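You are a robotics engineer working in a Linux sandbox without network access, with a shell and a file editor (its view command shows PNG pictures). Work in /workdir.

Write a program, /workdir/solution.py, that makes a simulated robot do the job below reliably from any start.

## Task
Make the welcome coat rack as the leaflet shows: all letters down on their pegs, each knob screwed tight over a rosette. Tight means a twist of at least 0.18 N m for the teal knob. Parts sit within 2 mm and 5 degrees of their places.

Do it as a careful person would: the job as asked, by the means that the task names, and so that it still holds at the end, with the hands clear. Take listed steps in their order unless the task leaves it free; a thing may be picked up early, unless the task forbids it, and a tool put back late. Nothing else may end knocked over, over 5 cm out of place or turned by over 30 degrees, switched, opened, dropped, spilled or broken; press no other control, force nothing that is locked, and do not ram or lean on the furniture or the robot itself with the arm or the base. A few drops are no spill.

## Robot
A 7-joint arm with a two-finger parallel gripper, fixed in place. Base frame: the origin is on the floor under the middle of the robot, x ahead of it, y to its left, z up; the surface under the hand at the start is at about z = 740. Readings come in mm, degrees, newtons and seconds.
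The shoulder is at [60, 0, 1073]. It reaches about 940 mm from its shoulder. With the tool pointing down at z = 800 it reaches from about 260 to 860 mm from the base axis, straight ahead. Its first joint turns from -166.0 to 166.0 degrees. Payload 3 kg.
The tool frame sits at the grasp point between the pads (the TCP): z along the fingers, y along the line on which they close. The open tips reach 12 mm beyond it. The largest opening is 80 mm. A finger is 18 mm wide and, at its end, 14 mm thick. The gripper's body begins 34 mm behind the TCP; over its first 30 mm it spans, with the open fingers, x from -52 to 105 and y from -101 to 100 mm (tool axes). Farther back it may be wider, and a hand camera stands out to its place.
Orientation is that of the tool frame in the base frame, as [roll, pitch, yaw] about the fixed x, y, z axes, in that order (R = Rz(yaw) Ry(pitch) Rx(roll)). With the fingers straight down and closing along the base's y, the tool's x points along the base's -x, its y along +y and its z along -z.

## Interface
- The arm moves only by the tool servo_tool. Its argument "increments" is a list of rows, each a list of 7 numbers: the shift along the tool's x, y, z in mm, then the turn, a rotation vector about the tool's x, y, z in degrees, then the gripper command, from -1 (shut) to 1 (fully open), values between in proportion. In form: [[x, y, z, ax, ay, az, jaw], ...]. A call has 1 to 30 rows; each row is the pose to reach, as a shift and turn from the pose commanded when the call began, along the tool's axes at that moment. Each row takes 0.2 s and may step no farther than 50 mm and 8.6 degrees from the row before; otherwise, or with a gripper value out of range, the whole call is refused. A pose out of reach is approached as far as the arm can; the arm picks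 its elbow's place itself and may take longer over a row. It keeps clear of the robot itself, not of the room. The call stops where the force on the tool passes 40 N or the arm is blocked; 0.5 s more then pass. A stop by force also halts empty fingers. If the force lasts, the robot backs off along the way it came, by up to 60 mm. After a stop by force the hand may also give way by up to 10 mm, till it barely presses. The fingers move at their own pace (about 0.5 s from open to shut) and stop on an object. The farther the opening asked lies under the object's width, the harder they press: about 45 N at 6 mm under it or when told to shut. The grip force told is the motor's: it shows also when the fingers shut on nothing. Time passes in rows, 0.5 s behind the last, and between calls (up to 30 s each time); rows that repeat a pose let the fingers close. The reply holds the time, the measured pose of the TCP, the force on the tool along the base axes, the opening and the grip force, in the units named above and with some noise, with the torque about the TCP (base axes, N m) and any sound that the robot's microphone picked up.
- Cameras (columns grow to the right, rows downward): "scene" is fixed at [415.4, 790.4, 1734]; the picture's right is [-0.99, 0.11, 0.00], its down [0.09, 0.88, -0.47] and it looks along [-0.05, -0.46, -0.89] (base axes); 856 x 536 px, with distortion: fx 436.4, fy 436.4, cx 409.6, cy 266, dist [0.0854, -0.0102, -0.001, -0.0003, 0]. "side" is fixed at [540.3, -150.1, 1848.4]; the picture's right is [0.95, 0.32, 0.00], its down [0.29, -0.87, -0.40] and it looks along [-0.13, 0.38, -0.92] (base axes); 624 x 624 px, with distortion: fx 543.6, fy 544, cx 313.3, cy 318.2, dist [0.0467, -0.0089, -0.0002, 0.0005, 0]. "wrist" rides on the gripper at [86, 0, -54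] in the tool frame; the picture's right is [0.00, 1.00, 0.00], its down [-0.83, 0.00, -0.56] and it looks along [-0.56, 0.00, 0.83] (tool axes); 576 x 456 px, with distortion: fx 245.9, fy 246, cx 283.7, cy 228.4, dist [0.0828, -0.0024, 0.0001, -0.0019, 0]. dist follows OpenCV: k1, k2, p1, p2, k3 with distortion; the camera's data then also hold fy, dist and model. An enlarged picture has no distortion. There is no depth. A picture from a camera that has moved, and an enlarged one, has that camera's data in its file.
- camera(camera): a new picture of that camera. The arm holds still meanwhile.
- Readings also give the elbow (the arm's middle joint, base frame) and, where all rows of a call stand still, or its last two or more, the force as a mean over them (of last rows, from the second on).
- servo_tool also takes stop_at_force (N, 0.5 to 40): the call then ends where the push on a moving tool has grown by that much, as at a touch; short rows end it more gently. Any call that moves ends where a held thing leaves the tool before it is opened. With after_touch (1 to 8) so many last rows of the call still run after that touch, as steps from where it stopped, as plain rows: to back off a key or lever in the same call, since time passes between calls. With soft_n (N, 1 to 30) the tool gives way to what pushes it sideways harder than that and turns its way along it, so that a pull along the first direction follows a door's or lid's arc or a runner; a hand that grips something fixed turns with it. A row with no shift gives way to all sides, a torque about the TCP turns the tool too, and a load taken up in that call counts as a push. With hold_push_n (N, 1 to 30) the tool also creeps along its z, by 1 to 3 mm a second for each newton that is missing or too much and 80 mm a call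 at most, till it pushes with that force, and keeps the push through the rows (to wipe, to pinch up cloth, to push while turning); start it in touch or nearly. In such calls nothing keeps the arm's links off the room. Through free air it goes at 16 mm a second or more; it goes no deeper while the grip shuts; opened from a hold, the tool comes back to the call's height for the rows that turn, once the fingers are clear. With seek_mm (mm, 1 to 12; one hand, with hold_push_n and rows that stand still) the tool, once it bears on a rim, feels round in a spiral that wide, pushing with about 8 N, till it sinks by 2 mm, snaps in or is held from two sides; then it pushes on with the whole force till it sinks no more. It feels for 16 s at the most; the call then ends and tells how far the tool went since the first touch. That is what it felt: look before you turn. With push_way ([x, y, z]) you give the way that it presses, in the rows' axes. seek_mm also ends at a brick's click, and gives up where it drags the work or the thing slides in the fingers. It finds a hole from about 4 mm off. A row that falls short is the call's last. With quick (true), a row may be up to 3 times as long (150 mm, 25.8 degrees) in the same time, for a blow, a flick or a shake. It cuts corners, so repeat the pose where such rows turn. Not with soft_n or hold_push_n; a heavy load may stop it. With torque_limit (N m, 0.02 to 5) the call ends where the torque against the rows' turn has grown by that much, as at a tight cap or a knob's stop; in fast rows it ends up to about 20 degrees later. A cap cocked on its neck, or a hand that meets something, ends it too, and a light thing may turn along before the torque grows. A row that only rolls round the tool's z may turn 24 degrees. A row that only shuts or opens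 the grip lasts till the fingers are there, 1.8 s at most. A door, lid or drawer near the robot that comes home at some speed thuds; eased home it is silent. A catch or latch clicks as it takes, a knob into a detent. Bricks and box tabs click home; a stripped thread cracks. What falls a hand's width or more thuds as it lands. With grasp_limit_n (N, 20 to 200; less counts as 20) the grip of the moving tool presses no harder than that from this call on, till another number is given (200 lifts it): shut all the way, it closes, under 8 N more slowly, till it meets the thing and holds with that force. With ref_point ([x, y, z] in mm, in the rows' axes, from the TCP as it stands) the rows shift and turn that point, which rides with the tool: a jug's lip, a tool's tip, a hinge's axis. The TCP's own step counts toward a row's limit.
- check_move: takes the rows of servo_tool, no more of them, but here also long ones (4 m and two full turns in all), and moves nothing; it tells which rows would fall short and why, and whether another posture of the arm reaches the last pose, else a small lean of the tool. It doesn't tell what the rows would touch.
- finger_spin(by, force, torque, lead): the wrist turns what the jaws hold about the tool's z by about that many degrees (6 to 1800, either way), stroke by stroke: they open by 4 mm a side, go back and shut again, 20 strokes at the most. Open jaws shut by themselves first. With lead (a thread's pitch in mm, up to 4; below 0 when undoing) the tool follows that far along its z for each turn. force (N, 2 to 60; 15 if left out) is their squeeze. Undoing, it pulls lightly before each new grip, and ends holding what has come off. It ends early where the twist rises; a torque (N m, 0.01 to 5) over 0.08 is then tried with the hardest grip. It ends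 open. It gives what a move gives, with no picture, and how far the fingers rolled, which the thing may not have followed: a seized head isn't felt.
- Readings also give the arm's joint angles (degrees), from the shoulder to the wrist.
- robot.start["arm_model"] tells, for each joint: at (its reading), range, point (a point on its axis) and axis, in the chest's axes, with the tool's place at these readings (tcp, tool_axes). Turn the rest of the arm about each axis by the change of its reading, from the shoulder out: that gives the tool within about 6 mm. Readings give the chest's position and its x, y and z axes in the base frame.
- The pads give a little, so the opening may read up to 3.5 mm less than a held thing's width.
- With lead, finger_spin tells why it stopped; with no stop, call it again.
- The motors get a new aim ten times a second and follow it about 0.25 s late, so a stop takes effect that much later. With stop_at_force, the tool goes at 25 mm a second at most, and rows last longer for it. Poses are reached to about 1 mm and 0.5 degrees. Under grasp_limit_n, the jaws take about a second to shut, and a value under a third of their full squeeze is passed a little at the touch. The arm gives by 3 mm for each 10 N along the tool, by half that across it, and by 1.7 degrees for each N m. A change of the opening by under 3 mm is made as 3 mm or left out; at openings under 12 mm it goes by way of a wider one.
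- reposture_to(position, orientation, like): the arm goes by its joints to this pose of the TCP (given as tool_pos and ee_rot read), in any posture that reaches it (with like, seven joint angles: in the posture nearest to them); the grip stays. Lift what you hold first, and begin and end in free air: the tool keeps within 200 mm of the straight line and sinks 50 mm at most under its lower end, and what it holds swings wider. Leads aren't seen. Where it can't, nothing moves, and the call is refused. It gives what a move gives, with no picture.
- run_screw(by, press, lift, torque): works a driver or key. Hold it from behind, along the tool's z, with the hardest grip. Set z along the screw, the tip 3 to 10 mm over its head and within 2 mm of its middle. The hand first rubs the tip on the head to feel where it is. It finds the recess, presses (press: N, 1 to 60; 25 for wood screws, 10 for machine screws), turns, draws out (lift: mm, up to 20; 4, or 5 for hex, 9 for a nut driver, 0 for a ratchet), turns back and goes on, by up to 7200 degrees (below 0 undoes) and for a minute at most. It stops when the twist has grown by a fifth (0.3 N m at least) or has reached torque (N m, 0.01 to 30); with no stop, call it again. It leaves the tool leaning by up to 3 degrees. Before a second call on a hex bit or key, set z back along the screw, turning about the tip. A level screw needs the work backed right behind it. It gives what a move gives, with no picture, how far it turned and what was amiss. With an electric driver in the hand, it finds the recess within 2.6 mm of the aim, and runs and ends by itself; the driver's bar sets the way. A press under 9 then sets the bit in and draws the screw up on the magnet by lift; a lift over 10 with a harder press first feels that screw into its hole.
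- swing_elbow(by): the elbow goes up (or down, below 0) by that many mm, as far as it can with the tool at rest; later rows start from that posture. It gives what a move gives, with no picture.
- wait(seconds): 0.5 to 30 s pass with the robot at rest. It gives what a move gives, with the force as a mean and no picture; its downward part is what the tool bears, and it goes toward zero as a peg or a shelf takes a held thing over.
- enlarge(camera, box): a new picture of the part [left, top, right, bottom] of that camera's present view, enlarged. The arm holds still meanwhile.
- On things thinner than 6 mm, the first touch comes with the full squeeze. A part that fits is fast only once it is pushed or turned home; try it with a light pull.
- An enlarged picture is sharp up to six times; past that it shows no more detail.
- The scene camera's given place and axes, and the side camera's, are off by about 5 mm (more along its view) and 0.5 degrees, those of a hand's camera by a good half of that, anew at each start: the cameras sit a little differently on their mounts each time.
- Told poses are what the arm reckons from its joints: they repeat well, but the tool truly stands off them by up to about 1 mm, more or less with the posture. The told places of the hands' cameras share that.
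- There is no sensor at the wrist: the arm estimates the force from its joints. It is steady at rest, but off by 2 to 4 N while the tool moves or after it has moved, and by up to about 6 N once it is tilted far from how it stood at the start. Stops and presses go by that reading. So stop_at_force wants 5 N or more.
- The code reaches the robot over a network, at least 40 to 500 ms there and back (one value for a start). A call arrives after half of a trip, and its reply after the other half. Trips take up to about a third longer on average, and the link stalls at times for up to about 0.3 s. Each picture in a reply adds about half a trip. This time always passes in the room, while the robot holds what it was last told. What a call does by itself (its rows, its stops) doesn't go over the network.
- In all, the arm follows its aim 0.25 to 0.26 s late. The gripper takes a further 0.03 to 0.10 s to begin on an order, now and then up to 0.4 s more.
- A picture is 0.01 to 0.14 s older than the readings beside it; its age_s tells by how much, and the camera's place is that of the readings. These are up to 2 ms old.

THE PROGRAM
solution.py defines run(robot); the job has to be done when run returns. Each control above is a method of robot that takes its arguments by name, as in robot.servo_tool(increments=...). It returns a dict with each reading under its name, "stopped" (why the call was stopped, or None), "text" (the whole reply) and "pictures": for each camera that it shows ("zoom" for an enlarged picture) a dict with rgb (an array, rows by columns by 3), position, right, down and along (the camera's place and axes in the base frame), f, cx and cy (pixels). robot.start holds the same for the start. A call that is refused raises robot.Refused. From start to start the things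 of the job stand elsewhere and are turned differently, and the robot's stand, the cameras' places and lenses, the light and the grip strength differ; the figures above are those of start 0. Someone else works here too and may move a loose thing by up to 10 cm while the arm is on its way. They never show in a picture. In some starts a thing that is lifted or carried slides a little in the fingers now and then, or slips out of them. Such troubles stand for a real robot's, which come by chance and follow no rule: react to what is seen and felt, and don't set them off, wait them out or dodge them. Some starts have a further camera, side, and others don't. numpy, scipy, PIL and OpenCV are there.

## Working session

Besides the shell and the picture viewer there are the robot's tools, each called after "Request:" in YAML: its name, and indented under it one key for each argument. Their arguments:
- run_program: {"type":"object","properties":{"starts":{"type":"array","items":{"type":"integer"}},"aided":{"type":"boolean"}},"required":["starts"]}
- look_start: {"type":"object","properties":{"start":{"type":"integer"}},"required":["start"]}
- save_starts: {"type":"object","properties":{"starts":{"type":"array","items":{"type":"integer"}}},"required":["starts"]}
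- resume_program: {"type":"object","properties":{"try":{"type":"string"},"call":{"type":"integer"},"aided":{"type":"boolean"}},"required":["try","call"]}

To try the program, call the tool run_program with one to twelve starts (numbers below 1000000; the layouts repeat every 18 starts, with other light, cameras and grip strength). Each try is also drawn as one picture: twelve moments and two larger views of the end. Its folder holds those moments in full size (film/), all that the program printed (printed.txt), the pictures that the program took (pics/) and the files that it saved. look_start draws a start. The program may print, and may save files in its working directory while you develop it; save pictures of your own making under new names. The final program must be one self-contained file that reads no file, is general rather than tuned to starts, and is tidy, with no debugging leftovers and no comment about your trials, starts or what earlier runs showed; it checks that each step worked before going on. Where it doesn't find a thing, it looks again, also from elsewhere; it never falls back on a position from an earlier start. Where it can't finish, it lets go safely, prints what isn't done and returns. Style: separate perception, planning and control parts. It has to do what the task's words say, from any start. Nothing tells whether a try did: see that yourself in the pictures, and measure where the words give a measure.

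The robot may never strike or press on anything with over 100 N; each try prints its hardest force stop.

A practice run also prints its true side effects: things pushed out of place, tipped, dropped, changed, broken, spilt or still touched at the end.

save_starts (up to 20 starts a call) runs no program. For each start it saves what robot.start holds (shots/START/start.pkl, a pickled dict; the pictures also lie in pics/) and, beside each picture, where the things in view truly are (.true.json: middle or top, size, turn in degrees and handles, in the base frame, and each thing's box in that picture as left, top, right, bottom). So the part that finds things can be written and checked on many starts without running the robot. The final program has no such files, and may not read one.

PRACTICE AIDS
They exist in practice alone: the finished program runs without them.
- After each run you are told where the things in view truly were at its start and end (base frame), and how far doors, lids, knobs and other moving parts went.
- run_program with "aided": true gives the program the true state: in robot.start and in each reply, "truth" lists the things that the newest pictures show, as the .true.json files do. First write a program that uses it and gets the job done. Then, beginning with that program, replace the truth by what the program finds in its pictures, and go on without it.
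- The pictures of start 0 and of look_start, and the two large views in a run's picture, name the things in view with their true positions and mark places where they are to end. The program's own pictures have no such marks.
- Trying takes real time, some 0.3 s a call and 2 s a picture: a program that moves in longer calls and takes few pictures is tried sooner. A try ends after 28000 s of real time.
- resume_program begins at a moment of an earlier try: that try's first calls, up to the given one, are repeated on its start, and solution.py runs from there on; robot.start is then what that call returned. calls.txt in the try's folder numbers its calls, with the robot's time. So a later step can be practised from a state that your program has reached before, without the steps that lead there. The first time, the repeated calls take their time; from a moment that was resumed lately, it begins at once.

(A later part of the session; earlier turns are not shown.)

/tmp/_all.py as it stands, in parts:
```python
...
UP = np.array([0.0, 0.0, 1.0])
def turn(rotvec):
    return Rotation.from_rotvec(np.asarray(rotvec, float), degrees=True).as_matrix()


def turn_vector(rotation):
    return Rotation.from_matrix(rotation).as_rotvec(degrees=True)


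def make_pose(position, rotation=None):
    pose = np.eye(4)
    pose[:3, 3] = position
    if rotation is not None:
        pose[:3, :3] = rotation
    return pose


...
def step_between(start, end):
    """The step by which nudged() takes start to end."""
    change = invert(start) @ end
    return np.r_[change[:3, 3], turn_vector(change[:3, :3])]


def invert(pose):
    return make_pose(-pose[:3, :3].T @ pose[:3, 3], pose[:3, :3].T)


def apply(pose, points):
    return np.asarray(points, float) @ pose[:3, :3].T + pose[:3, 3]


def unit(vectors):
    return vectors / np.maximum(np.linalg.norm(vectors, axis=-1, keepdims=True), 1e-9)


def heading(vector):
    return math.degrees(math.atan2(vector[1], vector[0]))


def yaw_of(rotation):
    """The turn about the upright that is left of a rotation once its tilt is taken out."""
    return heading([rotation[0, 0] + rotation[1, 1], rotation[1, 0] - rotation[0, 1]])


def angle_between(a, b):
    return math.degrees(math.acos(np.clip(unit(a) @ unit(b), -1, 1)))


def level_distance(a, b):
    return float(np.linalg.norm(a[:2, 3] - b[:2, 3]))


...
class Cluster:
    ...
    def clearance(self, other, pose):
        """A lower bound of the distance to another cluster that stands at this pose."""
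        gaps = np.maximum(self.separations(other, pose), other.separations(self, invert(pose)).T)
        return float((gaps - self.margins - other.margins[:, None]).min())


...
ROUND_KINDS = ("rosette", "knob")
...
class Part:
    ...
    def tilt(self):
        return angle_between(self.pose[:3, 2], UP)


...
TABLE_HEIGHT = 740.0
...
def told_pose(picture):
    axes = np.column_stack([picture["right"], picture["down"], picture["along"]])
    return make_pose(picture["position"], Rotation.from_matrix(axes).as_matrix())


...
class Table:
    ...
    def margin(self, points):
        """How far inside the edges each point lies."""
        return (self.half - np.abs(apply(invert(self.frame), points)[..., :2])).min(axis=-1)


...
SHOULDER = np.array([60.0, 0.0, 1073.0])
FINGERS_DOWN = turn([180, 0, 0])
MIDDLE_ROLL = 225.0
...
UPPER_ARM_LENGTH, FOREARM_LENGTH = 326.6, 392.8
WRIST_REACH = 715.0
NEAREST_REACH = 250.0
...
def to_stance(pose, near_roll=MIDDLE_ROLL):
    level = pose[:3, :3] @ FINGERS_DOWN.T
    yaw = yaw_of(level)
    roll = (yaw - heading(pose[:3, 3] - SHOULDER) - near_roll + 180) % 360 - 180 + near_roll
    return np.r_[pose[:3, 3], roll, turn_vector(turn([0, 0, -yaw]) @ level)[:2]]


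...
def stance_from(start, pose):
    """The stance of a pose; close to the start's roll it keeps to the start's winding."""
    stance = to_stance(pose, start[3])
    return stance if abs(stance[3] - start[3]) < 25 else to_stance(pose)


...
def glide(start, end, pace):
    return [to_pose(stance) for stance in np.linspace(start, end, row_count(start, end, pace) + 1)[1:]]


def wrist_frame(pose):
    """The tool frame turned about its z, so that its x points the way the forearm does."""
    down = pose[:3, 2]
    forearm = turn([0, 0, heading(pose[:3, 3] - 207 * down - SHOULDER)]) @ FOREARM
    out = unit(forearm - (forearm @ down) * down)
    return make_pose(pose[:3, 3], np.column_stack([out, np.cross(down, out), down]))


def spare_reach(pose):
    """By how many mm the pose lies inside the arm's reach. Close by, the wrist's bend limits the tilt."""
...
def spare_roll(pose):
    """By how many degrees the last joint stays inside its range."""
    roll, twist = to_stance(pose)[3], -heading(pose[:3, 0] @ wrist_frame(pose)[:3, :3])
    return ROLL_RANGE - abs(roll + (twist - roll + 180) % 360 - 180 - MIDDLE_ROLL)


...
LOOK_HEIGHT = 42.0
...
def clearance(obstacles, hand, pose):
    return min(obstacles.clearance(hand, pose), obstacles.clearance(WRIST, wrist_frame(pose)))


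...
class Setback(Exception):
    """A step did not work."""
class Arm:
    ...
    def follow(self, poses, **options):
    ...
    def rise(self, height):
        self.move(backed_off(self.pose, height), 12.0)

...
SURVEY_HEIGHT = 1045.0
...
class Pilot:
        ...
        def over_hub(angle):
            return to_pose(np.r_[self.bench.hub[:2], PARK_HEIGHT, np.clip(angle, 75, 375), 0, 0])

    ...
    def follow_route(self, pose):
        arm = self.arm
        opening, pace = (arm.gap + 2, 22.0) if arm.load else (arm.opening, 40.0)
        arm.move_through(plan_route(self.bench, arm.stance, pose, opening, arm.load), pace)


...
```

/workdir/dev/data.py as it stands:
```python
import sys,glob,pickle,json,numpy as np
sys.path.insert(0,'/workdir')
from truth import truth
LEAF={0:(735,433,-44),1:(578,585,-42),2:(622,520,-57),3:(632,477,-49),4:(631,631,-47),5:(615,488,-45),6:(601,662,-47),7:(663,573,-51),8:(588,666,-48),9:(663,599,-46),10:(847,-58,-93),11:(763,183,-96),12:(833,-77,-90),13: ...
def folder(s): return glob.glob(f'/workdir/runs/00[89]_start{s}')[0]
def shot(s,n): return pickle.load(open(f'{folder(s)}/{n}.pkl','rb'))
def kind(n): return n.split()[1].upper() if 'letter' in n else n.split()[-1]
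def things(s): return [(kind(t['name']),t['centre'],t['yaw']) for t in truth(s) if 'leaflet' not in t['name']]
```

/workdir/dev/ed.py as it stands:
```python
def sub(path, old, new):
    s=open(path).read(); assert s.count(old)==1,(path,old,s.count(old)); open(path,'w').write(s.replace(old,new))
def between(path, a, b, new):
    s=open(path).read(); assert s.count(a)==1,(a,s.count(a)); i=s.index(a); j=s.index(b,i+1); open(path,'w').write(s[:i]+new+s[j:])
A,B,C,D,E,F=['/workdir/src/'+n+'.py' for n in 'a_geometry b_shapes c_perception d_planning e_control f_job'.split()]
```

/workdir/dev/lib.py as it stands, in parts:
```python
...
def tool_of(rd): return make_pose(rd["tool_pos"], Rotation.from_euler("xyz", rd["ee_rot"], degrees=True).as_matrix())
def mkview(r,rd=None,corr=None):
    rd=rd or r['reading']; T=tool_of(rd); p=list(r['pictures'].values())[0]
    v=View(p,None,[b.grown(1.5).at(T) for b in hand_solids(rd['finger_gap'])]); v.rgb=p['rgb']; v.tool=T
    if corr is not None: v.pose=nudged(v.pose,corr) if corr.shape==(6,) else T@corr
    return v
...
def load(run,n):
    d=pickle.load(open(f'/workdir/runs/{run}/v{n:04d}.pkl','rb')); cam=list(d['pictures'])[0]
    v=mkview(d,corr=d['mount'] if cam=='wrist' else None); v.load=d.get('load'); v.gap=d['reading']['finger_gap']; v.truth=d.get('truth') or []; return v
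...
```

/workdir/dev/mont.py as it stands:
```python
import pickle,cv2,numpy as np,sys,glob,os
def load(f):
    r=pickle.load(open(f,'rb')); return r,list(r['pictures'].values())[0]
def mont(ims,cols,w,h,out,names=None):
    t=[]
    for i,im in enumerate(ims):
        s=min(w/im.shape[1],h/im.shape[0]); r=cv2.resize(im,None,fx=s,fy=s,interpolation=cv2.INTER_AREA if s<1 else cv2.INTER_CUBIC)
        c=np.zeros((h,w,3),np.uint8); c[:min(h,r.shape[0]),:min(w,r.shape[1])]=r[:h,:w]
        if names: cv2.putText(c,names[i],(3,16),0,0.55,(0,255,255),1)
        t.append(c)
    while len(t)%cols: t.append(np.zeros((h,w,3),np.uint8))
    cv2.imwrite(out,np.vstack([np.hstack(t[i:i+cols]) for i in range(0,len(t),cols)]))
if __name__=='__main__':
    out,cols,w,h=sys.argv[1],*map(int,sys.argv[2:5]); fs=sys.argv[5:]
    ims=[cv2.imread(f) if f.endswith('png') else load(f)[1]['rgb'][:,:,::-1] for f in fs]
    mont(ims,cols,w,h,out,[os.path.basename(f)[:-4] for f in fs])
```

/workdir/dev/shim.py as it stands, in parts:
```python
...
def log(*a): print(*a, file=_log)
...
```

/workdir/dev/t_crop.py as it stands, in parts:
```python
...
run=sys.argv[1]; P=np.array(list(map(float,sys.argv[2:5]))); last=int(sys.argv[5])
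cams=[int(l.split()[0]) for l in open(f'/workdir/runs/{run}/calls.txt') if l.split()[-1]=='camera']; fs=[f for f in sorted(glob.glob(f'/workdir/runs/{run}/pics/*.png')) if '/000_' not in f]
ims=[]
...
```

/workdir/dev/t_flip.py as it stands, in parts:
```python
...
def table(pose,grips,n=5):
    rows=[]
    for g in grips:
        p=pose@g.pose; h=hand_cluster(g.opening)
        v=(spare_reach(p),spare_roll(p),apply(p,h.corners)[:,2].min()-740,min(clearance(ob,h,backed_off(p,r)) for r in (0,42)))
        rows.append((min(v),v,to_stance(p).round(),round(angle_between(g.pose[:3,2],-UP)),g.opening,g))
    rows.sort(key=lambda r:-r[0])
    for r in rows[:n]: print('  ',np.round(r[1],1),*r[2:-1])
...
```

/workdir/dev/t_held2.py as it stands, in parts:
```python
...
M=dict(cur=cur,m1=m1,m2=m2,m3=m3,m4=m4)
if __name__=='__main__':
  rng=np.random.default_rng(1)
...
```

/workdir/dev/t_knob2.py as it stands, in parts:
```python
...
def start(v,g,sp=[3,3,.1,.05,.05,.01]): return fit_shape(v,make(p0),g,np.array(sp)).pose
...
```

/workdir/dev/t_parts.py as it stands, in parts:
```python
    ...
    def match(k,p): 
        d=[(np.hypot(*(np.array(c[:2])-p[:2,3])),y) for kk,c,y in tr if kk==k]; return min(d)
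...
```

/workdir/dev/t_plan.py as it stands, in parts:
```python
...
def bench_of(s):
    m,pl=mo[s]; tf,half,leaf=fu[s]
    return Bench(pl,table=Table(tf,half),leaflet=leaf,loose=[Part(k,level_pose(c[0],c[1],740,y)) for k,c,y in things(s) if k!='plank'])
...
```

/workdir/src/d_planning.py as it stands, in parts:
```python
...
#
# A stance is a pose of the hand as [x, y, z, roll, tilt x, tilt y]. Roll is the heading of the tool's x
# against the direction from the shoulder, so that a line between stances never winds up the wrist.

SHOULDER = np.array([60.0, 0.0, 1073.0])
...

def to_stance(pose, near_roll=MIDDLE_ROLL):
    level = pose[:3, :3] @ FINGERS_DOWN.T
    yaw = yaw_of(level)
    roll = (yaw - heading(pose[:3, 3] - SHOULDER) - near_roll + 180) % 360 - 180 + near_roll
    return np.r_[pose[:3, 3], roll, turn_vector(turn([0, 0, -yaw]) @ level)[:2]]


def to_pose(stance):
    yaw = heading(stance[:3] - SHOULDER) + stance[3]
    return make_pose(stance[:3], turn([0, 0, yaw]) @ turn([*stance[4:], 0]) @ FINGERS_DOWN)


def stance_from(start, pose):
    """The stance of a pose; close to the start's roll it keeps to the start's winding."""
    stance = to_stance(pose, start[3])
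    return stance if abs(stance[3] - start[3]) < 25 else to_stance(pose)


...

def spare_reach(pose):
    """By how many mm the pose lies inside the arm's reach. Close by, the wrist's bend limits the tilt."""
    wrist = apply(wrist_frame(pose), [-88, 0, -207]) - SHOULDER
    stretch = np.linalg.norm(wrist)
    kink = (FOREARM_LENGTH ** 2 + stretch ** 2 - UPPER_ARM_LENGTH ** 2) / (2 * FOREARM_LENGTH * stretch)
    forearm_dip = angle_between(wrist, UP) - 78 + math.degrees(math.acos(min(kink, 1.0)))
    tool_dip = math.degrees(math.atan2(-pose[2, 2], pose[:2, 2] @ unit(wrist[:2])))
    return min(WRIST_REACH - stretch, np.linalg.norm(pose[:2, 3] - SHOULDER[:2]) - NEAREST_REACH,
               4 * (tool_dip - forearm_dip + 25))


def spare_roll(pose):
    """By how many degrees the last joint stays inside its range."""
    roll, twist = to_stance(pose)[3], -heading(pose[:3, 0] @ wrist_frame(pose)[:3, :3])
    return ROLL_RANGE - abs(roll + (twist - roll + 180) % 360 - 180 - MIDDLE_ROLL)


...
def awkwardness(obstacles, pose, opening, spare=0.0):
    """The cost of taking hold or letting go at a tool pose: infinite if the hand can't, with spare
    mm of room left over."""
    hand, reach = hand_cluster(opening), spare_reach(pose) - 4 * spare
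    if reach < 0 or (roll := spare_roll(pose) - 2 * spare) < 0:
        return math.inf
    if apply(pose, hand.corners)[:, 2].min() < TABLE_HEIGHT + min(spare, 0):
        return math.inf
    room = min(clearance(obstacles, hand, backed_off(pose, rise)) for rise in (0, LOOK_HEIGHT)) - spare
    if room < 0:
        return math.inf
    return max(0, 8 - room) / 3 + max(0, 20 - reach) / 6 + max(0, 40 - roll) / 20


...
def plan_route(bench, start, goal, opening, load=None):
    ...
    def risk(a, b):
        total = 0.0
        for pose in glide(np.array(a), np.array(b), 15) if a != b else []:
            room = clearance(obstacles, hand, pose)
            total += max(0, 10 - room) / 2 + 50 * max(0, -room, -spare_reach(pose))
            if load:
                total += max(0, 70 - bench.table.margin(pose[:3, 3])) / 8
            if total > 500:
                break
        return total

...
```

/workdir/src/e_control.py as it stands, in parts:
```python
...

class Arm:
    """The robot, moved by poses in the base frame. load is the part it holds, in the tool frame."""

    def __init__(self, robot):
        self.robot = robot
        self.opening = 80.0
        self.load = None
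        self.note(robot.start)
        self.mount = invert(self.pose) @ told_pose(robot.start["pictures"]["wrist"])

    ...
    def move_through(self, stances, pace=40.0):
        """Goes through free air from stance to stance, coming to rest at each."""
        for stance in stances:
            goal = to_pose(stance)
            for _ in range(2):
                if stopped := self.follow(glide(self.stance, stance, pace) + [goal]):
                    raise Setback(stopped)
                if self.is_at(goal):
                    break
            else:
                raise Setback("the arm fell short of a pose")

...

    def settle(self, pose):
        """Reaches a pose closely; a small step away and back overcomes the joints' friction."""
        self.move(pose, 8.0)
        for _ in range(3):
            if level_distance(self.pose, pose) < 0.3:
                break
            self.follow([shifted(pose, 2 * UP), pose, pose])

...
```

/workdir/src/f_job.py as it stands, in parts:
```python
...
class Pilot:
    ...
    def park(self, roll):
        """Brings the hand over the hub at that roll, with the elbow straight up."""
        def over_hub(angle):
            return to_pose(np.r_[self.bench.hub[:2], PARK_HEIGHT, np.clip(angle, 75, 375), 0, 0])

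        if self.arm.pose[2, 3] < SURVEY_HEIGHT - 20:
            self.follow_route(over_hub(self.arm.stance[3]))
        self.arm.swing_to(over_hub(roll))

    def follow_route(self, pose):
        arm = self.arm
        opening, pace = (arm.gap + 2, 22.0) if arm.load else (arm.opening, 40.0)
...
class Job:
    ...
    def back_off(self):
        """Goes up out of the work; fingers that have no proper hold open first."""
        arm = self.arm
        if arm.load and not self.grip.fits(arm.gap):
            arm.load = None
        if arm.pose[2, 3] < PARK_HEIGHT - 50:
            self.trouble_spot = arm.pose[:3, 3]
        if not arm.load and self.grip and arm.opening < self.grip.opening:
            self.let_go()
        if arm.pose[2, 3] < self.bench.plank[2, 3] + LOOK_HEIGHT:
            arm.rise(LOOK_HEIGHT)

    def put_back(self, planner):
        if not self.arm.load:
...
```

```bash
cd /workdir; cat > dev/t_slips.py <<'EOF'
import glob,re,ast,numpy as np
for f in sorted(glob.glob('/workdir/runs/*/log.txt')):
    L=open(f).read().split('\n'); last=None; before=None
    for i,l in enumerate(L):
        if l.startswith('>> carry_out'): last=l; n0=i
        if l.startswith('#') and 'left the tool' in l:
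            m=re.findall(r'\[([^\]]*)\]',l); pos=np.array(eval(m[0])); rot=eval(m[1])
            kind=last.split()[2] if last else '?'
            nxt=next((x for x in L[i:] if x.startswith('   parts')),'')
            try: parts=[p for p in ast.literal_eval(nxt.strip()[6:]) if p[0]==kind]
            except Exception: parts=[]
            stray=next((x for x in L[i:i+400] if x.startswith('   stray '+kind)),'')
            d=min(((p[1]-pos[0],p[2]-pos[1]) for p in parts),key=lambda d:np.hypot(*d),default=None)
            prev=[x for x in L[n0:i] if x.startswith('#') and 'picture' not in x]
            print(f.split('/')[3],l.split()[0],kind,'call',len(prev)+1,'after plan',pos,rot,'landed',d and np.round(d),stray[:70], last[last.find('from'):][:45] if last else '')
EOF
python3 dev/t_slips.py
```

```text
015_start9 #145 M call 4 after plan [246.2 370.8 797.7] (179.7, -0.4, -67.3) landed [-7. 16.]  from [247. 371. 756. 229.  -0.  -0.] to [540.
018_start1 #152 E call 6 after plan [282.  716.6 799.1] (179.9, -22.1, 7.2) landed [ -5. -12.]  from [325. 759. 758. 297.  -0. -22.] to [282.
018_start1 #231 rosette call 4 after plan [647.   73.2 792.9] (-179.9, -0.2, 159.8) landed [ 0. -3.]  from [648.  73. 755. 152.   0.  -0.] to [506.
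018_start17 #75 L call 6 after plan [278.8 565.7 815.2] (179.6, 0.4, -147.1) landed [-19.  -1.]  from [238. 592. 755. 113.   0.   0.] to [439.
018_start17 #207 rosette call 6 after plan [522.4 339.7 816.7] (-179.9, -0.4, -179.6) landed [-138.  -62.]  from [694. 229. 755. 111.   0.   0.] to [329.
024_start21 #221 M call 5 after plan [249.4 357.4 796.9] (-180.0, -0.2, -150.9) landed [-1. -4.]  from [206. 383. 755. 147.   0.  -0.] to [240.
024_start30 #182 C call 5 after plan [587.2 404.3 814.8] (-180.0, 0.0, -177.5) landed [-7. 10.]  from [587. 404. 755. 145.   0.  -0.] to [588.
025_start17 #167 rosette call 6 after plan [575.7 304.9 815.8] (179.9, -0.2, 164.7) landed [-192.  -27.]    stray rosette 0.82/565 [602.56 288.24 782.93] tilt 0.3 yaw -8 from [694. 229. 755. 112.   0.   0.] to [330.
025_start37 #51 E call 4 after plan [151.6 507.5 796.3] (179.9, 0.0, -73.7) landed [ 2. -6.]  from [151. 508. 754. 206.  -0.  -0.] to [385.
025_start37 #262 knob call 4 after plan [699.4 183.5 808.7] (-179.8, -0.4, -175.1) landed [-10.  62.]    stray knob 0.67/378 [693.13 245.62 757.66] tilt 179.0 yaw 80 from [699. 184. 767. 169.   0.  -0.] to [305.
025_start45 #53 E call 4 after plan [179.2 463.3 796. ] (179.8, 0.0, -75.9) landed [13. -1.]  from [179. 464. 754. 208.  -0.  -0.] to [399.
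025_start45 #128 C call 7 after plan [388.3 593.  814. ] (180.0, 0.5, -63.2) landed None    stray C 0.91/509 [385.16 604.98 762.28] tilt 37.2 yaw 120 from [379. 723. 754. 315.  -0.   0.] to [471.
025_start45 #200 O call 4 after plan [219.2 592.9 796.3] (180.0, 0.0, 168.1) landed [-0.  5.]  from [219. 593. 754.  93.   0.  -0.] to [509.
025_start45 #245 M call 4 after plan [246.3 373.7 795.5] (179.8, 0.3, -67.2) landed [-9.  8.]  from [246. 373. 754. 229.  -0.  -0.] to [539.
028_start107 #166 rosette call 6 after plan [496.8 354.9 815.3] (-179.7, -0.1, -172.5) landed [-113.  -77.]    stray rosette 0.81/586 [515.83 328.62 778.25] tilt 28.8 yaw -24 from [694. 230. 755. 111.   0.   0.] to [328.
028_start107 #330 knob call 4 after plan [798.8 241.8 810.6] (-179.7, 0.2, -175.3) landed [-15. -30.]    stray knob 0.80/428 [792.9  218.96 755.5 ] tilt 71.6 yaw 23 from [798. 241. 768. 167.   0.   0.] to [534.
032_start115 #55 E call 6 after plan [275.3 542.5 824.1] (179.7, -0.2, 4.2) landed [-20.  16.]  from [219. 567. 756. 305.  -0.   0.] to [438.
032_start115 #248 rosette call 6 after plan [561.3 194.7 818.8] (179.9, -0.1, -138.0) landed [  9. -15.]    stray rosette 0.79/576 [569.22 179.09 756.05] tilt 28.9 yaw 4 from [654.  52. 756. 268.   0.  -0.] to [585.
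032_start117 #53 E call 4 after plan [179.1 463.4 796.8] (-179.9, 0.1, -76.1) landed [-1. -1.]  from [179. 463. 755. 208.  -0.  -0.] to [399.
040_start124 #72 L call 4 after plan [ 98.7 553.5 793. ] (179.8, 0.2, -91.7) landed [-1. 20.]  from [ 99. 554. 756. 183.  -0.  -0.] to [443.
040_start124 #174 M call 7 after plan [342.  604.1 823.7] (179.8, 0.2, -107.6) landed [-43.  42.]  from [285. 733. 756. 159.   0.   0.] to [605.
```

```bash
cd /workdir; ls runs/034_start130; cat runs/034_start130/printed.txt | cut -c1-300 | head -20; cat runs/033_start130/printed.txt; sed -n 228,320p runs/033_start130/calls.txt | awk '{printf "%s:%s:%s ", $1,$2,substr($4,1,3)}'; echo; cat dev/t_flip.py dev/t_chain.py dev/swivel.py
```

```text
calls.txt
film
film.png
printed.txt
solution.py
time: 531.6
tool_pos: [416.3, 226.9, 868.7]
ee_rot: [179.8, 38.7, 140.2]
ft_force: [0.1, 0.5, 1.7]
moment: [0.17, 0.47, 0.1]
finger_gap: 79.7
grip_force: 0.0
joint angles: [96.9, 41.2, -47.6, 121.7, 162.7, -33.3, -69.1]
elbow: [90.9, 255.8, 1273.9]
out of reach, approached as far as the arm can: row 1 (row 1: joint 5, 6 at its end (1 is at the shoulder); short by 12.0 mm and 1.0 degrees)
joints allow a turn about the tool's z of: [180.0, -140.0]
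chest position: [-0.0, 0.1, 1073.0]
chest axes: [[1.0, 0.0, 0.0], [0.0, 1.0, 0.0], [0.0, 0.0, 1.0]]
[0, 0, -20, 0, 0, 0, 0.2] would fall short: row 1 (row 1: joint 5, 6 at its end (1 is at the shoulder); short by 12.0 mm and 1.0 degrees; another posture of the arm reaches the last pose)
[0, 0, 0, 0, 0, 0, 0.2] every row is in reach
[-20, 0, 0, 0, 0, 0, 0.2] every row is in reach
[20, 0, 0, 0, 0, 0, 0.2] every row is in reach
[0, 0, 20, 0, 0, 0, 0.2] every row is in reach
[0, 0, 0, 0, 8, 0, 0.2] every row is in reach
[0, 0, 0, 0, -8, 0, 0.2] every row is in reach
Stopped: the arm fell short of a pose.
Not fitted: knob, knob, knob
228:379.6:cam 229:381.2:ser 230:386.7:ser 231:388.1:ser 232:389.6:ser 233:389.7:cam 234:392.3:ser 235:393.3:ser 236:393.4:cam 237:394.7:ser 238:398.1:ser 239:398.1:cam 240:399.1:ser 241:403.5:ser 242:403.6:cam 243:408.0:ser 244:409.0:ser 245:409.1:cam 246:421.9:ser 247:423.1:ser 248:424.1:ser 249:426.4:ser 250:427.8:ser 251:429.4:ser 252:430.6:ser 253:434.6:ser 254:435.5:ser 255:435.6:cam 256:436.6:ser 257:439.4:ser 258:441.4:ser 259:442.5:ser 260:444.2:ser 261:446.1:ser 262:452.6:ser 263:454.6:ser 264:454.6:cam 265:455.9:ser 266:458.3:ser 267:459.6:ser 268:461.2:ser 269:463.0:ser 270:465.6:ser 271:471.6:rep 272:473.7:ser 273:475.4:ser 274:475.5:cam 275:476.6:ser 276:479.3:ser 277:481.1:ser 278:482.9:ser 279:484.4:ser 280:486.1:ser 281:489.6:ser 282:489.7:cam 283:493.4:ser 284:495.8:ser 285:498.2:rep 286:499.6:ser 287:501.0:ser 288:501.1:cam 289:502.1:ser 290:504.5:ser 291:505.9:ser 292:507.4:ser 293:508.5:ser 294:509.9:ser 295:511.2:ser 296:511.3:cam 297:512.3:ser 298:515.1:ser 299:517.1:ser 300:518.9:ser 301:520.4:ser 302:522.1:ser 303:528.5:ser 304:529.7:ser 305:529.7:cam 306:530.9:ser 307:531.6:ser 308:532.4:ser 309:533.2:ser 310:534.0:ser 311:534.8:ser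 312:535.9:ser 313:536.7:ser 314:537.5:ser 315:538.5:ser 316:539.4:ser 317:540.1:ser 
from drops import *
b=bench_at(sys.argv[1],int(sys.argv[2]))
P=Planner(b,b.seats[10]); P.endings=P.find_endings()
part=b.strays()[0]; print(part.kind,part.tilt,part.middle)
ob=b.obstacles(but=part)
def table(pose,grips,n=5):
    rows=[]
    for g in grips:
        p=pose@g.pose; h=hand_cluster(g.opening)
        v=(spare_reach(p),spare_roll(p),apply(p,h.corners)[:,2].min()-740,min(clearance(ob,h,backed_off(p,r)) for r in (0,42)))
        rows.append((min(v),v,to_stance(p).round(),round(angle_between(g.pose[:3,2],-UP)),g.opening,g))
    rows.sort(key=lambda r:-r[0])
    for r in rows[:n]: print('  ',np.round(r[1],1),*r[2:-1])
hs=P.holds(part,part.pose,SIDE_GRIPS); print(len(hs),[(round(c,1),round(angle_between(g.pose[:3,2],-UP))) for c,g in hs])
table(part.pose,SIDE_GRIPS[part.kind])
g=hs[0][1]
for eff,spot in list(P.free_spots(part,ob))[:400:60]:
    goal=spot@g.resting; print(eff,spot[:3,3].round(),'tilt',Part(part.kind,goal).tilt); table(goal,[g]); table(goal,RIGHTING_GRIPS[part.kind],3)
from drops import *
rng=np.random.default_rng(1)
def lying(kind,x,y,tilt,yaw):
    R=turn([0,0,yaw])@turn([tilt,0,0]); z=-(SHAPES[kind].corners@R.T)[:,2].min(); return make_pose([x,y,740+z],R)
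for run,n in (('022_start0',404),('021_start4',None),('021_start6',None),('020_start3',None)):
  if n is None: n=int(sorted(glob.glob(f'/workdir/runs/{run}/v*.pkl'))[-25][-8:-4])
  for case in range(int(sys.argv[3])):
    b=bench_at(run,n); b.loose=[p for p in b.loose if p.tilt<5 and p.pose[2,3]<745][:2]; kind=sys.argv[1]
    seat=[s for s in b.seats if s.kind==kind][-1]; seat.filled=False
    while True:
        q=apply(b.table.frame,[*(b.table.half*rng.uniform(-1,1,2)),0]); pose=lying(kind,q[0],q[1],float(sys.argv[2]),rng.uniform(0,360))
        if b.table.margin(q)>50 and 2<b.obstacles().clearance(Cluster([SHAPES[kind].solid]),pose)<90 and spare_reach(hand_pose(q+20*UP,0))>0: break
    part=Part(kind,pose); b.loose.append(part); P=Planner(b,seat); out=[]; t0=time.time()
    for k in range(5):
        t=P.rescue(part)
        if not t: out.append('NONE'); break
        part.pose=t.goal
        if kind=='knob' and abs(part.tilt-90)<5: ax=part.pose[:3,2]; part.pose=lying(kind,*part.pose[:2,3],72,heading(ax)+90)
        out.append(round(part.tilt))
        if part.tilt<5: break
    print(run,apply(invert(b.plank),q)[:2].round(),out,round(time.time()-t0,1))
import sys,re,numpy as np
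for f in sys.argv[1:]:
    J=np.array([eval(m) for m in re.findall(r' j (\[.*?\])',open(f+'/log.txt').read())])
    print(f,'min',J.min(0),'max',J.max(0))
```

```bash
cd /workdir/dev; cat > t_wrist.py <<'EOF'
from lib import *
import re
st=pickle.load(open('/workdir/shots/130/start.pkl','rb'))
def bend(pose):
    """in-plane and sideways components of the tool's z against the elbow-up forearm"""
    wrist = apply(wrist_frame(pose), [-88, 0, -207]) - SHOULDER
    stretch = np.linalg.norm(wrist)
    kink = (FOREARM_LENGTH ** 2 + stretch ** 2 - UPPER_ARM_LENGTH ** 2) / (2 * FOREARM_LENGTH * stretch)
    dip = angle_between(wrist, UP) - 78 + math.degrees(math.acos(min(kink, 1.0)))
    F=turn([0,0,heading(wrist)])@turn([0,dip,0]); d=pose[:3,2]@F
    return math.degrees(math.atan2(d[1],-d[2])), math.degrees(math.acos(d[0])), dip
if __name__=='__main__':
  for k,v in st['arm_model'].items(): print(k, v if k!='joints' else [j['range'] for j in v])
  run='033_start130'; calls=[l.split() for l in open(f'/workdir/runs/{run}/calls.txt')]
  cams=[int(c[0]) for c in calls if c[-1]=='camera']
  fs=[f for f in sorted(glob.glob(f'/workdir/runs/{run}/pics/*.json')) if '/000_' not in f]
  M=invert(tool_of(st))@told_pose(st['pictures']['wrist'])
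  for n,f in zip(cams,fs):
    if n>230:
        j=json.load(open(f)); T=told_pose(j)@invert(M); print(n,to_stance(T).round(),np.round(bend(T)),round(spare_reach(T)))
  rows=[]
  for f in sorted(glob.glob('/workdir/runs/0[1-4]*/log.txt')):
    for l in open(f):
        m=re.match(r'#(\d+) t\S+ (\w+) n\d+ (?:\{.*?\})? ?(\[.*?\]) (\[.*?\]) F .* j (\[.*?\])(.*)',l)
        if m:
            J=eval(m[5]); T=tool_of(dict(tool_pos=eval(m[3]),ee_rot=eval(m[4])))
            if abs(J[4])>95 or J[5]<0: rows.append((f.split('/')[3],m[1],m[2],J,np.round(bend(T)),to_stance(T).round(),m[6][:50]))
  last=None
  for r in rows:
    if not last or r[0]!=last[0] or int(r[1])>int(last[1])+1 or np.abs(np.subtract(r[3],last[3])).max()>25: print(*r)
    last=r
EOF
python3 t_wrist.py
```

```text
at [54.29, -5.05, 0.58, 121.45, 0.1, 63.58, 54.81]
range [[-164.0, 164.0], [-99.0, 99.0], [-164.0, 164.0], [6.0, 174.0], [-164.0, 164.0], [-33.0, 179.0], [-209.0, 119.0]]
point [[60.0, 0.0, 0.0], [60.0, 0.0, 0.0], [43.8, -22.6, 314.8], [91.1, 44.7, 322.0], [310.2, 355.9, 225.1], [310.2, 355.9, 225.1], [360.8, 427.9, 118.2]]
axis [[0.0, 0.0, 1.0], [-0.812, 0.5836, 0.0], [-0.0513, -0.0714, 0.9961], [-0.8179, 0.5754, -0.0009], [0.5157, 0.7323, -0.4448], [-0.8174, 0.5761, 0.0007], [-0.0004, 0.0006, -1.0]]
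slides [False, False, False, False, False, False, False]
tcp [360.8, 427.9, 18.2]
tool_axes [[-1.0, -0.0003, 0.0004], [-0.0003, 1.0, 0.0006], [-0.0004, 0.0006, -1.0]]
233 [534. 259. 819. 181.  -0.  -1.] [ 0. 28. 62.] 213
236 [627. 419. 810. 179.   0.  -0.] [-0. 46. 45.] 94
239 [628. 418. 865.  90.  -0.   0.] [-0. 50. 40.] 98
242 [628. 420. 866. 210.  -0.  -0.] [ 0. 50. 40.] 97
245 [627. 418. 866. 330.  -0.   0.] [-1. 50. 40.] 98
255 [430. 210. 801. 309.  -0. -20.] [-102.   17.   82.] 85
264 [433. 204. 799.  60.  -0. -52.] [101.  51.  87.] 45
274 [415. 219. 805. 298.  -0.  38.] [34. 55. 68.] 167
282 [409. 223. 802. 297.  -0. -54.] [-97.  53.  87.] 64
288 [411. 217. 800. 298.  10.  -0.] [92.  5. 81.] 99
296 [416. 226. 805. 287.  -0.  -0.] [-0. 15. 75.] 161
305 [416. 229. 805. 107.   0.  39.] [-80.  40.  79.] 131
010_start11 20 servo [60, 42, -11, 113, -39, -4, -131] [-139.    8.   66.] [453. 550. 801. 350.  -0. -30.] 
010_start11 22 servo [63, 45, -14, 111, -39, -7, -130] [-148.   10.   68.] [452. 550. 776. 350.  -0. -30.] 
010_start11 27 servo [72, 36, -23, 125, -40, -12, -127] [-158.   13.   73.] [417. 501. 809. 350.   0. -30.] 
010_start11 29 servo [67, 27, -17, 129, -32, -6, -138] [-143.    8.   67.] [417. 501. 860. 350.   0. -30.] 
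010_start11 34 servo [58, 53, -15, 99, -7, -1, -100] [-97.   8.  60.] [586. 516. 774. 295.  24. -20.] 
010_start11 38 servo [63, 42, -19, 116, -9, -5, -99] [-124.   10.   65.] [544. 474. 811. 295.  24. -21.] 
010_start11 40 servo [63, 35, -20, 118, -11, -1, -99] [-97.   8.  61.] [543. 474. 861. 295.  24. -21.] 
010_start11 56 servo [105, -34, -147, 138, -98, 13, 77] [-180.   12.   87.] [ 460. -219.  764.  180.    0.   15.] 
010_start11 60 servo [90, -23, -135, 151, -99, 11, 78] [180.  12.  87.] [ 406. -190.  801.  180.   -0.   15.] 
010_start11 69 servo [64, 38, -1, 124, 21, -2, -18] [179.   2.  73.] [361. 523. 767. 180.  -0.  20.] 
012_start11 32 servo [164, -99, -98, 103, -100, 84, -121] [ 0. 30. 60.] [480. 455. 755. 342.   0.   0.] 
012_start11 63 servo [164, -99, -91, 110, -98, 92, -2] [ 1. 34. 57.] [430. 469. 820. 224.  -1.   0.]  out of reach, approached as far as the arm can: r
012_start2 104 servo [151, -30, -122, 163, 37, -26, -64] [161.  25.  93.] [407. 178. 798. 200.   0.  22.] 
012_start2 106 servo [149, -30, -121, 163, 37, -24, -64] [158.  23.  92.] [407. 177. 801. 200.  -1.  22.] 
012_start2 111 servo [164, -38, -126, 134, 118, -32, -141] [21.  5. 81.] [407. 178. 798. 200.  -0.   5.]  out of reach, approached as far as the arm can: r
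015_start11 124 servo [28, 18, 2, 164, 27, -2, -31] [178.   2.  92.] [361. 132. 755. 191.  -0.  -0.] 
015_start17 199 servo [68, 65, -65, 131, -41, -33, -80] [-151.   32.   79.] [635.  75. 799. 336.   0. -42.] 
015_start17 202 servo [59, 62, -62, 126, -41, -28, -84] [-147.   29.   75.] [668.  37. 801. 336.  -0. -43.] 
016_start1 28 servo [-38, 27, 85, 151, -127, 20, -54] [-178.   29.   81.] [289. 385. 900. 336.  13. -35.] 
016_start1 31 servo [-18, 46, 61, 147, -146, 35, -49] [-178.   47.  100.] [290. 386. 793. 336.  13. -35.] 
016_start1 36 servo [-19, 46, 62, 154, -150, 41, -44] [-177.   55.  107.] [248. 361. 781. 333.  13. -36.] 
016_start1 38 servo [-26, 40, 71, 156, -144, 36, -45] [-177.   49.  101.] [248. 361. 821. 333.  13. -36.] 
016_start1 40 servo [-48, 28, 97, 158, -128, 24, -52] [-176.   32.   84.] [249. 361. 900. 333.  13. -36.] 
016_start1 43 servo [3, 44, 76, 142, -142, 30, -56] [179.  41.  83.] [ 81. 523. 901. 340.  16. -46.] 
016_start1 46 servo [13, 58, 61, 138, -158, 39, -52] [180.  55.  96.] [ 81. 522. 795. 341.  16. -46.] 
016_start1 53 servo [12, 58, 60, 144, -162, 45, -48] [178.  60. 102.] [ 57. 481. 780. 337.  16. -45.] 
016_start1 55 servo [8, 53, 67, 147, -156, 42, -50] [178.  56.  98.] [ 56. 481. 821. 337.  16. -45.] 
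016_start1 57 servo [-3, 44, 82, 150, -142, 34, -53] [178.  44.  86.] [ 56. 481. 900. 337.  16. -45.] 
016_start1 61 servo [72, 31, 20, 132, 13, -8, -12] [138.  10.  72.] [ 44. 593. 820. 174. -10.  25.] 
016_start1 63 servo [73, 36, 20, 131, 13, -11, -12] [148.  13.  75.] [ 43. 592. 791. 174. -10.  25.] 
016_start1 70 servo [72, 35, 21, 139, 12, -18, -12] [163.  19.  82.] [ 37. 545. 778. 174.  -9.  26.] 
016_start1 72 servo [70, 28, 23, 141, 13, -13, -11] [156.  14.  77.] [ 37. 545. 818. 173.  -9.  25.] 
016_start1 74 servo [70, 26, 24, 142, 13, -12, -10] [155.  14.  76.] [ 37. 545. 824. 173.  -9.  25.] 
016_start16 28 servo [74, 19, 3, 142, -6, -19, -158] [176.  19.  71.] [172. 568. 900. 342.  13. -36.] 
016_start16 31 servo [78, 37, 0, 136, -5, -31, -159] [178.  31.  83.] [171. 568. 794. 342.  13. -35.] 
016_start16 38 servo [76, 38, 3, 137, 0, -33, -163] [179.  33.  85.] [165. 559. 782. 342.  13. -35.]  out of reach, approached as far as the arm can: r
016_start16 40 servo [76, 31, 3, 140, -1, -29, -162] [178.  29.  81.] [166. 558. 822. 342.  13. -35.] 
016_start16 42 servo [76, 30, 3, 140, -1, -28, -162] [178.  28.  81.] [166. 559. 826. 342.  13. -35.] 
016_start16 44 servo [122, 33, -26, 133, 42, -7, -161] [-126.   15.   72.] [107. 573. 827. 315.  10. -27.]  out of reach, approached as far as the arm can: r
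020_start4 236 servo [38, 20, 6, 130, -98, 1, -84] [-162.   13.   73.] [392. 438. 865. 352.  -0. -30.] 
020_start4 239 servo [34, 29, 11, 124, -119, 5, -65] [-168.   20.   79.] [391. 438. 813. 352.  -0. -30.] 
020_start4 352 servo [23, 24, 16, 140, 17, -2, -34] [114.   6.  72.] [489. 334. 826. 196.   0.  21.] 
020_start4 354 servo [21, 26, 18, 139, 17, -4, -35] [126.   7.  74.] [490. 335. 814. 196.  -0.  21.] 
021_start4 484 servo [3, 35, 10, 126, 12, -11, -20] [165.  11.  71.] [677. 125. 814. 186.   0.  30.] 
021_start4 488 servo [8, 41, 7, 115, 12, -4, -20] [144.   6.  66.] [717. 160. 799. 186.  -0.  29.] 
021_start4 650 servo [110, 33, -62, 156, -13, -1, 90] [-98.  26.  81.] [403. 252. 810. 121.  -0.  29.] 
021_start6 603 servo [29, 43, -13, 106, 96, 51, 40] [96. 45. 65.] [658. 275. 788.  56.  -1. -52.] 
021_start6 614 servo [24, 37, -3, 117, 99, 26, -134] [116.  29.  74.] [620. 219. 766. 221.  -0.  38.] 
022_start0 255 servo [59, 36, 13, 119, -101, 59, -31] [-102.   55.   72.] [357. 521. 807. 305.  -0. -60.] 
023_start0 45 servo [56, 25, 4, 118, -98, 37, -50] [-105.   37.   59.] [427. 532. 900. 318.  -0. -53.] 
023_start0 47 servo [59, 42, 4, 105, -104, 38, -43] [-113.   38.   65.] [419. 581. 799. 318.   0. -53.] 
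025_start37 309 servo [40, 35, -18, 118, 104, 49, 39] [108.  43.  69.] [598. 302. 814.  48.   0. -52.] 
025_start37 313 servo [33, 50, -21, 97, 102, 50, 50] [98. 40. 60.] [722. 261. 786.  48.   0. -52.] 
025_start37 369 servo [-14, 43, 59, 151, 0, -1, -84] [98. 33. 79.] [282. 404. 808. 238.   0.  36.] 
025_start37 372 servo [-9, 41, 59, 152, -1, -1, -83] [98. 32. 80.] [236. 417. 808. 239.   0.  35.] 
025_start47 138 servo [25, 18, 0, 164, 6, -2, -15] [-176.    1.   92.] [361. 133. 755. 191.   0.  -0.] 
025_start47 192 servo [2, 18, 2, 163, 28, -1, -17] [179.   2.  92.] [391. -17. 753. 176.   0.  -0.] 
027_start101 132 servo [21, 18, -2, 164, -20, -2, 4] [177.   2.  92.] [362. 134. 755. 191.  -0.   0.] 
027_start101 182 servo [-3, 18, 0, 164, -2, -2, 6] [-177.    2.   92.] [392. -16. 755. 176.   0.   0.] 
028_start101 120 servo [28, 18, 2, 164, 25, -2, -30] [-179.    2.   92.] [362. 134. 755. 191.   0.  -0.] 
028_start107 194 servo [14, 21, 27, 140, 35, -10, -50] [155.  11.  71.] [511. 326. 865. 195.   3.  29.] 
028_start107 197 servo [13, 31, 28, 138, 32, -17, -50] [166.  17.  78.] [510. 327. 816. 195.   3.  29.] 
028_start107 236 servo [55, 55, -45, 110, -28, -1, -94] [-104.   27.   63.] [731. 168. 800. 321.   0. -42.] 
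028_start107 239 servo [55, 61, -44, 107, -27, -3, -91] [-110.   28.   65.] [732. 169. 764. 322.   0. -42.] 
028_start17 206 servo [50, 59, -42, 102, -55, -1, -68] [-113.   28.   66.] [733. 167. 757. 323.  -0. -43.] 
032_start115 276 servo [-20, 35, 45, 130, 82, -8, -118] [128.  19.  77.] [567. 176. 807. 210.  -1.  29.] 
032_start115 278 servo [-27, 43, 53, 128, 82, -15, -124] [131.  20.  79.] [567. 175. 794. 210.  -1.  29.] 
```

```bash
cd /workdir/dev; cp -r ../src src_v3; cat > /tmp/e1.py <<'EOF'
from ed import *
sub(D,'''# A stance is a pose of the hand as [x, y, z, roll, tilt x, tilt y]. Roll is the heading of the tool's x
# against the direction from the shoulder, so that a line between stances never winds up the wrist.
''','''# A stance is a pose of the hand as [x, y, z, roll, tilt x, tilt y]. Roll and tilt are reckoned from the
# direction in which the arm points, so that a line between stances neither winds up nor flips the wrist.
''')
between(D,'def to_stance(','def stance_from(','''def to_stance(pose, near_roll=MIDDLE_ROLL):
    level = turn([0, 0, -heading(pose[:3, 3] - SHOULDER)]) @ pose[:3, :3] @ FINGERS_DOWN.T
    roll = (yaw_of(level) - near_roll + 180) % 360 - 180 + near_roll
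    return np.r_[pose[:3, 3], roll, turn_vector(level @ turn([0, 0, -roll]))[:2]]


def to_pose(stance):
    outward = turn([0, 0, heading(stance[:3] - SHOULDER)])
    return make_pose(stance[:3], outward @ turn([*stance[4:], 0]) @ turn([0, 0, stance[3]]) @ FINGERS_DOWN)


''')
between(D,'def spare_reach(','def spare_roll(','''def arm_posture(pose):
    """How far the wrist lies from the shoulder, and by how many degrees the tool dips under the line of
    the forearm. With little or no such bend, the wrist is apt to flip."""
    wrist = apply(wrist_frame(pose), [-88, 0, -207]) - SHOULDER
    stretch = np.linalg.norm(wrist)
    kink = (FOREARM_LENGTH ** 2 + stretch ** 2 - UPPER_ARM_LENGTH ** 2) / (2 * FOREARM_LENGTH * stretch)
    forearm_dip = angle_between(wrist, UP) - 78 + math.degrees(math.acos(min(kink, 1.0)))
    return stretch, math.degrees(math.atan2(-pose[2, 2], pose[:2, 2] @ unit(wrist[:2]))) - forearm_dip


def spare_reach(pose):
    """By how many mm the pose lies inside the arm's reach. Close by, the wrist's bend limits the tilt."""
    stretch, bend = arm_posture(pose)
    return min(WRIST_REACH - stretch, np.linalg.norm(pose[:2, 3] - SHOULDER[:2]) - NEAREST_REACH, 4 * (bend + 25))


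''')
sub(D,'''    return max(0, 8 - room) / 3 + max(0, 20 - reach) / 6 + max(0, 40 - roll) / 20
''','''    bend = arm_posture(pose)[1]
    return max(0, 8 - room) / 3 + max(0, 20 - reach) / 6 + max(0, 40 - roll) / 20 + max(0, 15 - bend) / 4
''')
sub(D,'''            room = clearance(obstacles, hand, pose)
            total += max(0, 10 - room) / 2 + 50 * max(0, -room, -spare_reach(pose))
''','''            room = min(clearance(obstacles, hand, pose), apply(pose, hand.corners)[:, 2].min() - TABLE_HEIGHT)
            total += max(0, 10 - room) / 2 + 50 * max(0, -room, -spare_reach(pose))
''')
sub(E,'''class Arm:
''','''class Shortfall(Setback):
    """The arm does not get to a pose from its present posture."""


class Arm:
''')
sub(E,'raise Setback("the arm fell short of a pose")','raise Shortfall("the arm fell short of a pose")')
sub(E,'''    def settle(self, pose):
''','''    def hoist(self, height):
        """Swings the whole arm up about the shoulder, as it can in any posture, till the tool is that high."""
        axis = unit(np.cross(self.pose[:3, 3] - SHOULDER, UP))
        swing, poses = make_pose(SHOULDER, turn(1.5 * axis)) @ make_pose(-SHOULDER), [self.pose]
        while poses[-1][2, 3] < height:
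            poses.append(swing @ poses[-1])
        if stopped := self.follow(poses + poses[-1:]):
            raise Setback(stopped)

    def settle(self, pose):
''')
sub(F,'''        if self.arm.pose[2, 3] < SURVEY_HEIGHT - 20:
            self.follow_route(over_hub(self.arm.stance[3]))
''','''        try:
            if self.arm.pose[2, 3] < SURVEY_HEIGHT - 20:
                self.follow_route(over_hub(self.arm.stance[3]))
        except Shortfall:
            self.arm.hoist(SURVEY_HEIGHT)
''')
sub(F,'''        if arm.pose[2, 3] < self.bench.plank[2, 3] + LOOK_HEIGHT:
            arm.rise(LOOK_HEIGHT)
''','''        if arm.pose[2, 3] < self.bench.plank[2, 3] + LOOK_HEIGHT:
            with contextlib.suppress(Shortfall):
                arm.rise(LOOK_HEIGHT)
''')
EOF
python3 /tmp/e1.py; cat > t_margin.py <<'EOF'
from t_plan import *
for s in range(18):
    b=bench_of(s); print(s,'knob margins',sorted(int(b.table.margin(p.pose[:3,3])) for p in b.loose if p.kind=='knob'),'ros',sorted(int(b.table.margin(p.pose[:3,3])) for p in b.loose if p.kind=='rosette'),'let',sorted(int(b.table.margin(p.pose[:3,3])) for p in b.loose if p.kind not in ROUND_KINDS)[:3],'far',[(p.kind[0],int(level_distance(p.pose,make_pose(SHOULDER)))) for p in b.loose if level_distance(p.pose,make_pose(SHOULDER))>770])
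rng=np.random.default_rng(0); worst=0
for _ in range(300):
    a,b=[np.r_[rng.uniform(200,600),rng.uniform(-200,700),800,rng.uniform(60,390),rng.uniform(-42,42,2)] for _ in range(2)]
    if rng.random()<.5: b[:3]=a[:3]+rng.uniform(-20,20,3); b[3]=a[3]+rng.uniform(-90,90)
    assert np.abs(to_stance(to_pose(a))-a).max()<1e-6
    P=[to_pose(a)]+glide(a,b,40); worst=max(worst,max(np.linalg.norm(step_between(u,v)[3:]) for u,v in zip(P,P[1:])))
print('largest turn in a row',worst)
EOF
python3 t_margin.py
```

```text
0 knob margins [31, 79, 136] ros [44, 63, 155] let [42, 47, 63] far [('M', 838), ('k', 823), ('k', 816)]
1 knob margins [116, 189, 189] ros [71, 75, 103] let [39, 58, 65] far [('E', 855)]
2 knob margins [55, 76, 95] ros [26, 119, 166] let [60, 87, 87] far [('L', 864), ('M', 825)]
3 knob margins [57, 101, 180] ros [55, 128, 163] let [44, 68, 69] far [('W', 845), ('r', 839), ('k', 784)]
4 knob margins [130, 165, 279] ros [59, 61, 94] let [59, 60, 67] far [('O', 809), ('r', 801), ('k', 806)]
5 knob margins [76, 82, 109] ros [76, 87, 104] let [60, 66, 70] far [('O', 841), ('M', 821), ('r', 771)]
6 knob margins [63, 80, 202] ros [118, 154, 156] let [57, 57, 73] far [('C', 820), ('O', 854), ('k', 786)]
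7 knob margins [53, 112, 207] ros [50, 67, 145] let [50, 60, 62] far [('O', 839), ('k', 790)]
8 knob margins [50, 110, 180] ros [59, 132, 292] let [43, 49, 63] far [('L', 799), ('O', 818)]
9 knob margins [143, 274, 281] ros [68, 74, 194] let [46, 53, 83] far [('C', 852), ('r', 813)]
10 knob margins [79, 159, 272] ros [42, 105, 165] let [62, 65, 74] far [('C', 813), ('O', 806)]
11 knob margins [82, 90, 142] ros [64, 91, 107] let [38, 44, 58] far []
12 knob margins [38, 62, 108] ros [105, 135, 280] let [58, 60, 75] far [('W', 833), ('E', 806), ('k', 780)]
13 knob margins [44, 104, 111] ros [61, 62, 177] let [41, 54, 73] far [('W', 824), ('C', 805), ('E', 786), ('r', 788)]
14 knob margins [58, 105, 267] ros [67, 192, 281] let [64, 72, 73] far []
15 knob margins [47, 81, 89] ros [59, 72, 138] let [36, 71, 72] far [('C', 880), ('M', 780)]
16 knob margins [41, 59, 222] ros [45, 122, 141] let [15, 58, 71] far [('M', 838), ('E', 841), ('r', 791), ('k', 791)]
17 knob margins [53, 67, 134] ros [28, 70, 199] let [40, 52, 60] far [('W', 772), ('r', 864), ('k', 777)]
largest turn in a row 15.388338398983135Traceback (most recent call last):
  File "/tmp/e1.py", line 1, in <module>
    from ed import *
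ModuleNotFoundError: No module named 'ed'
```

```bash
cd /workdir/dev; PYTHONPATH=. python3 /tmp/e1.py; python3 t_margin.py | tail -1
```

```text
largest turn in a row 14.829518963410612
```

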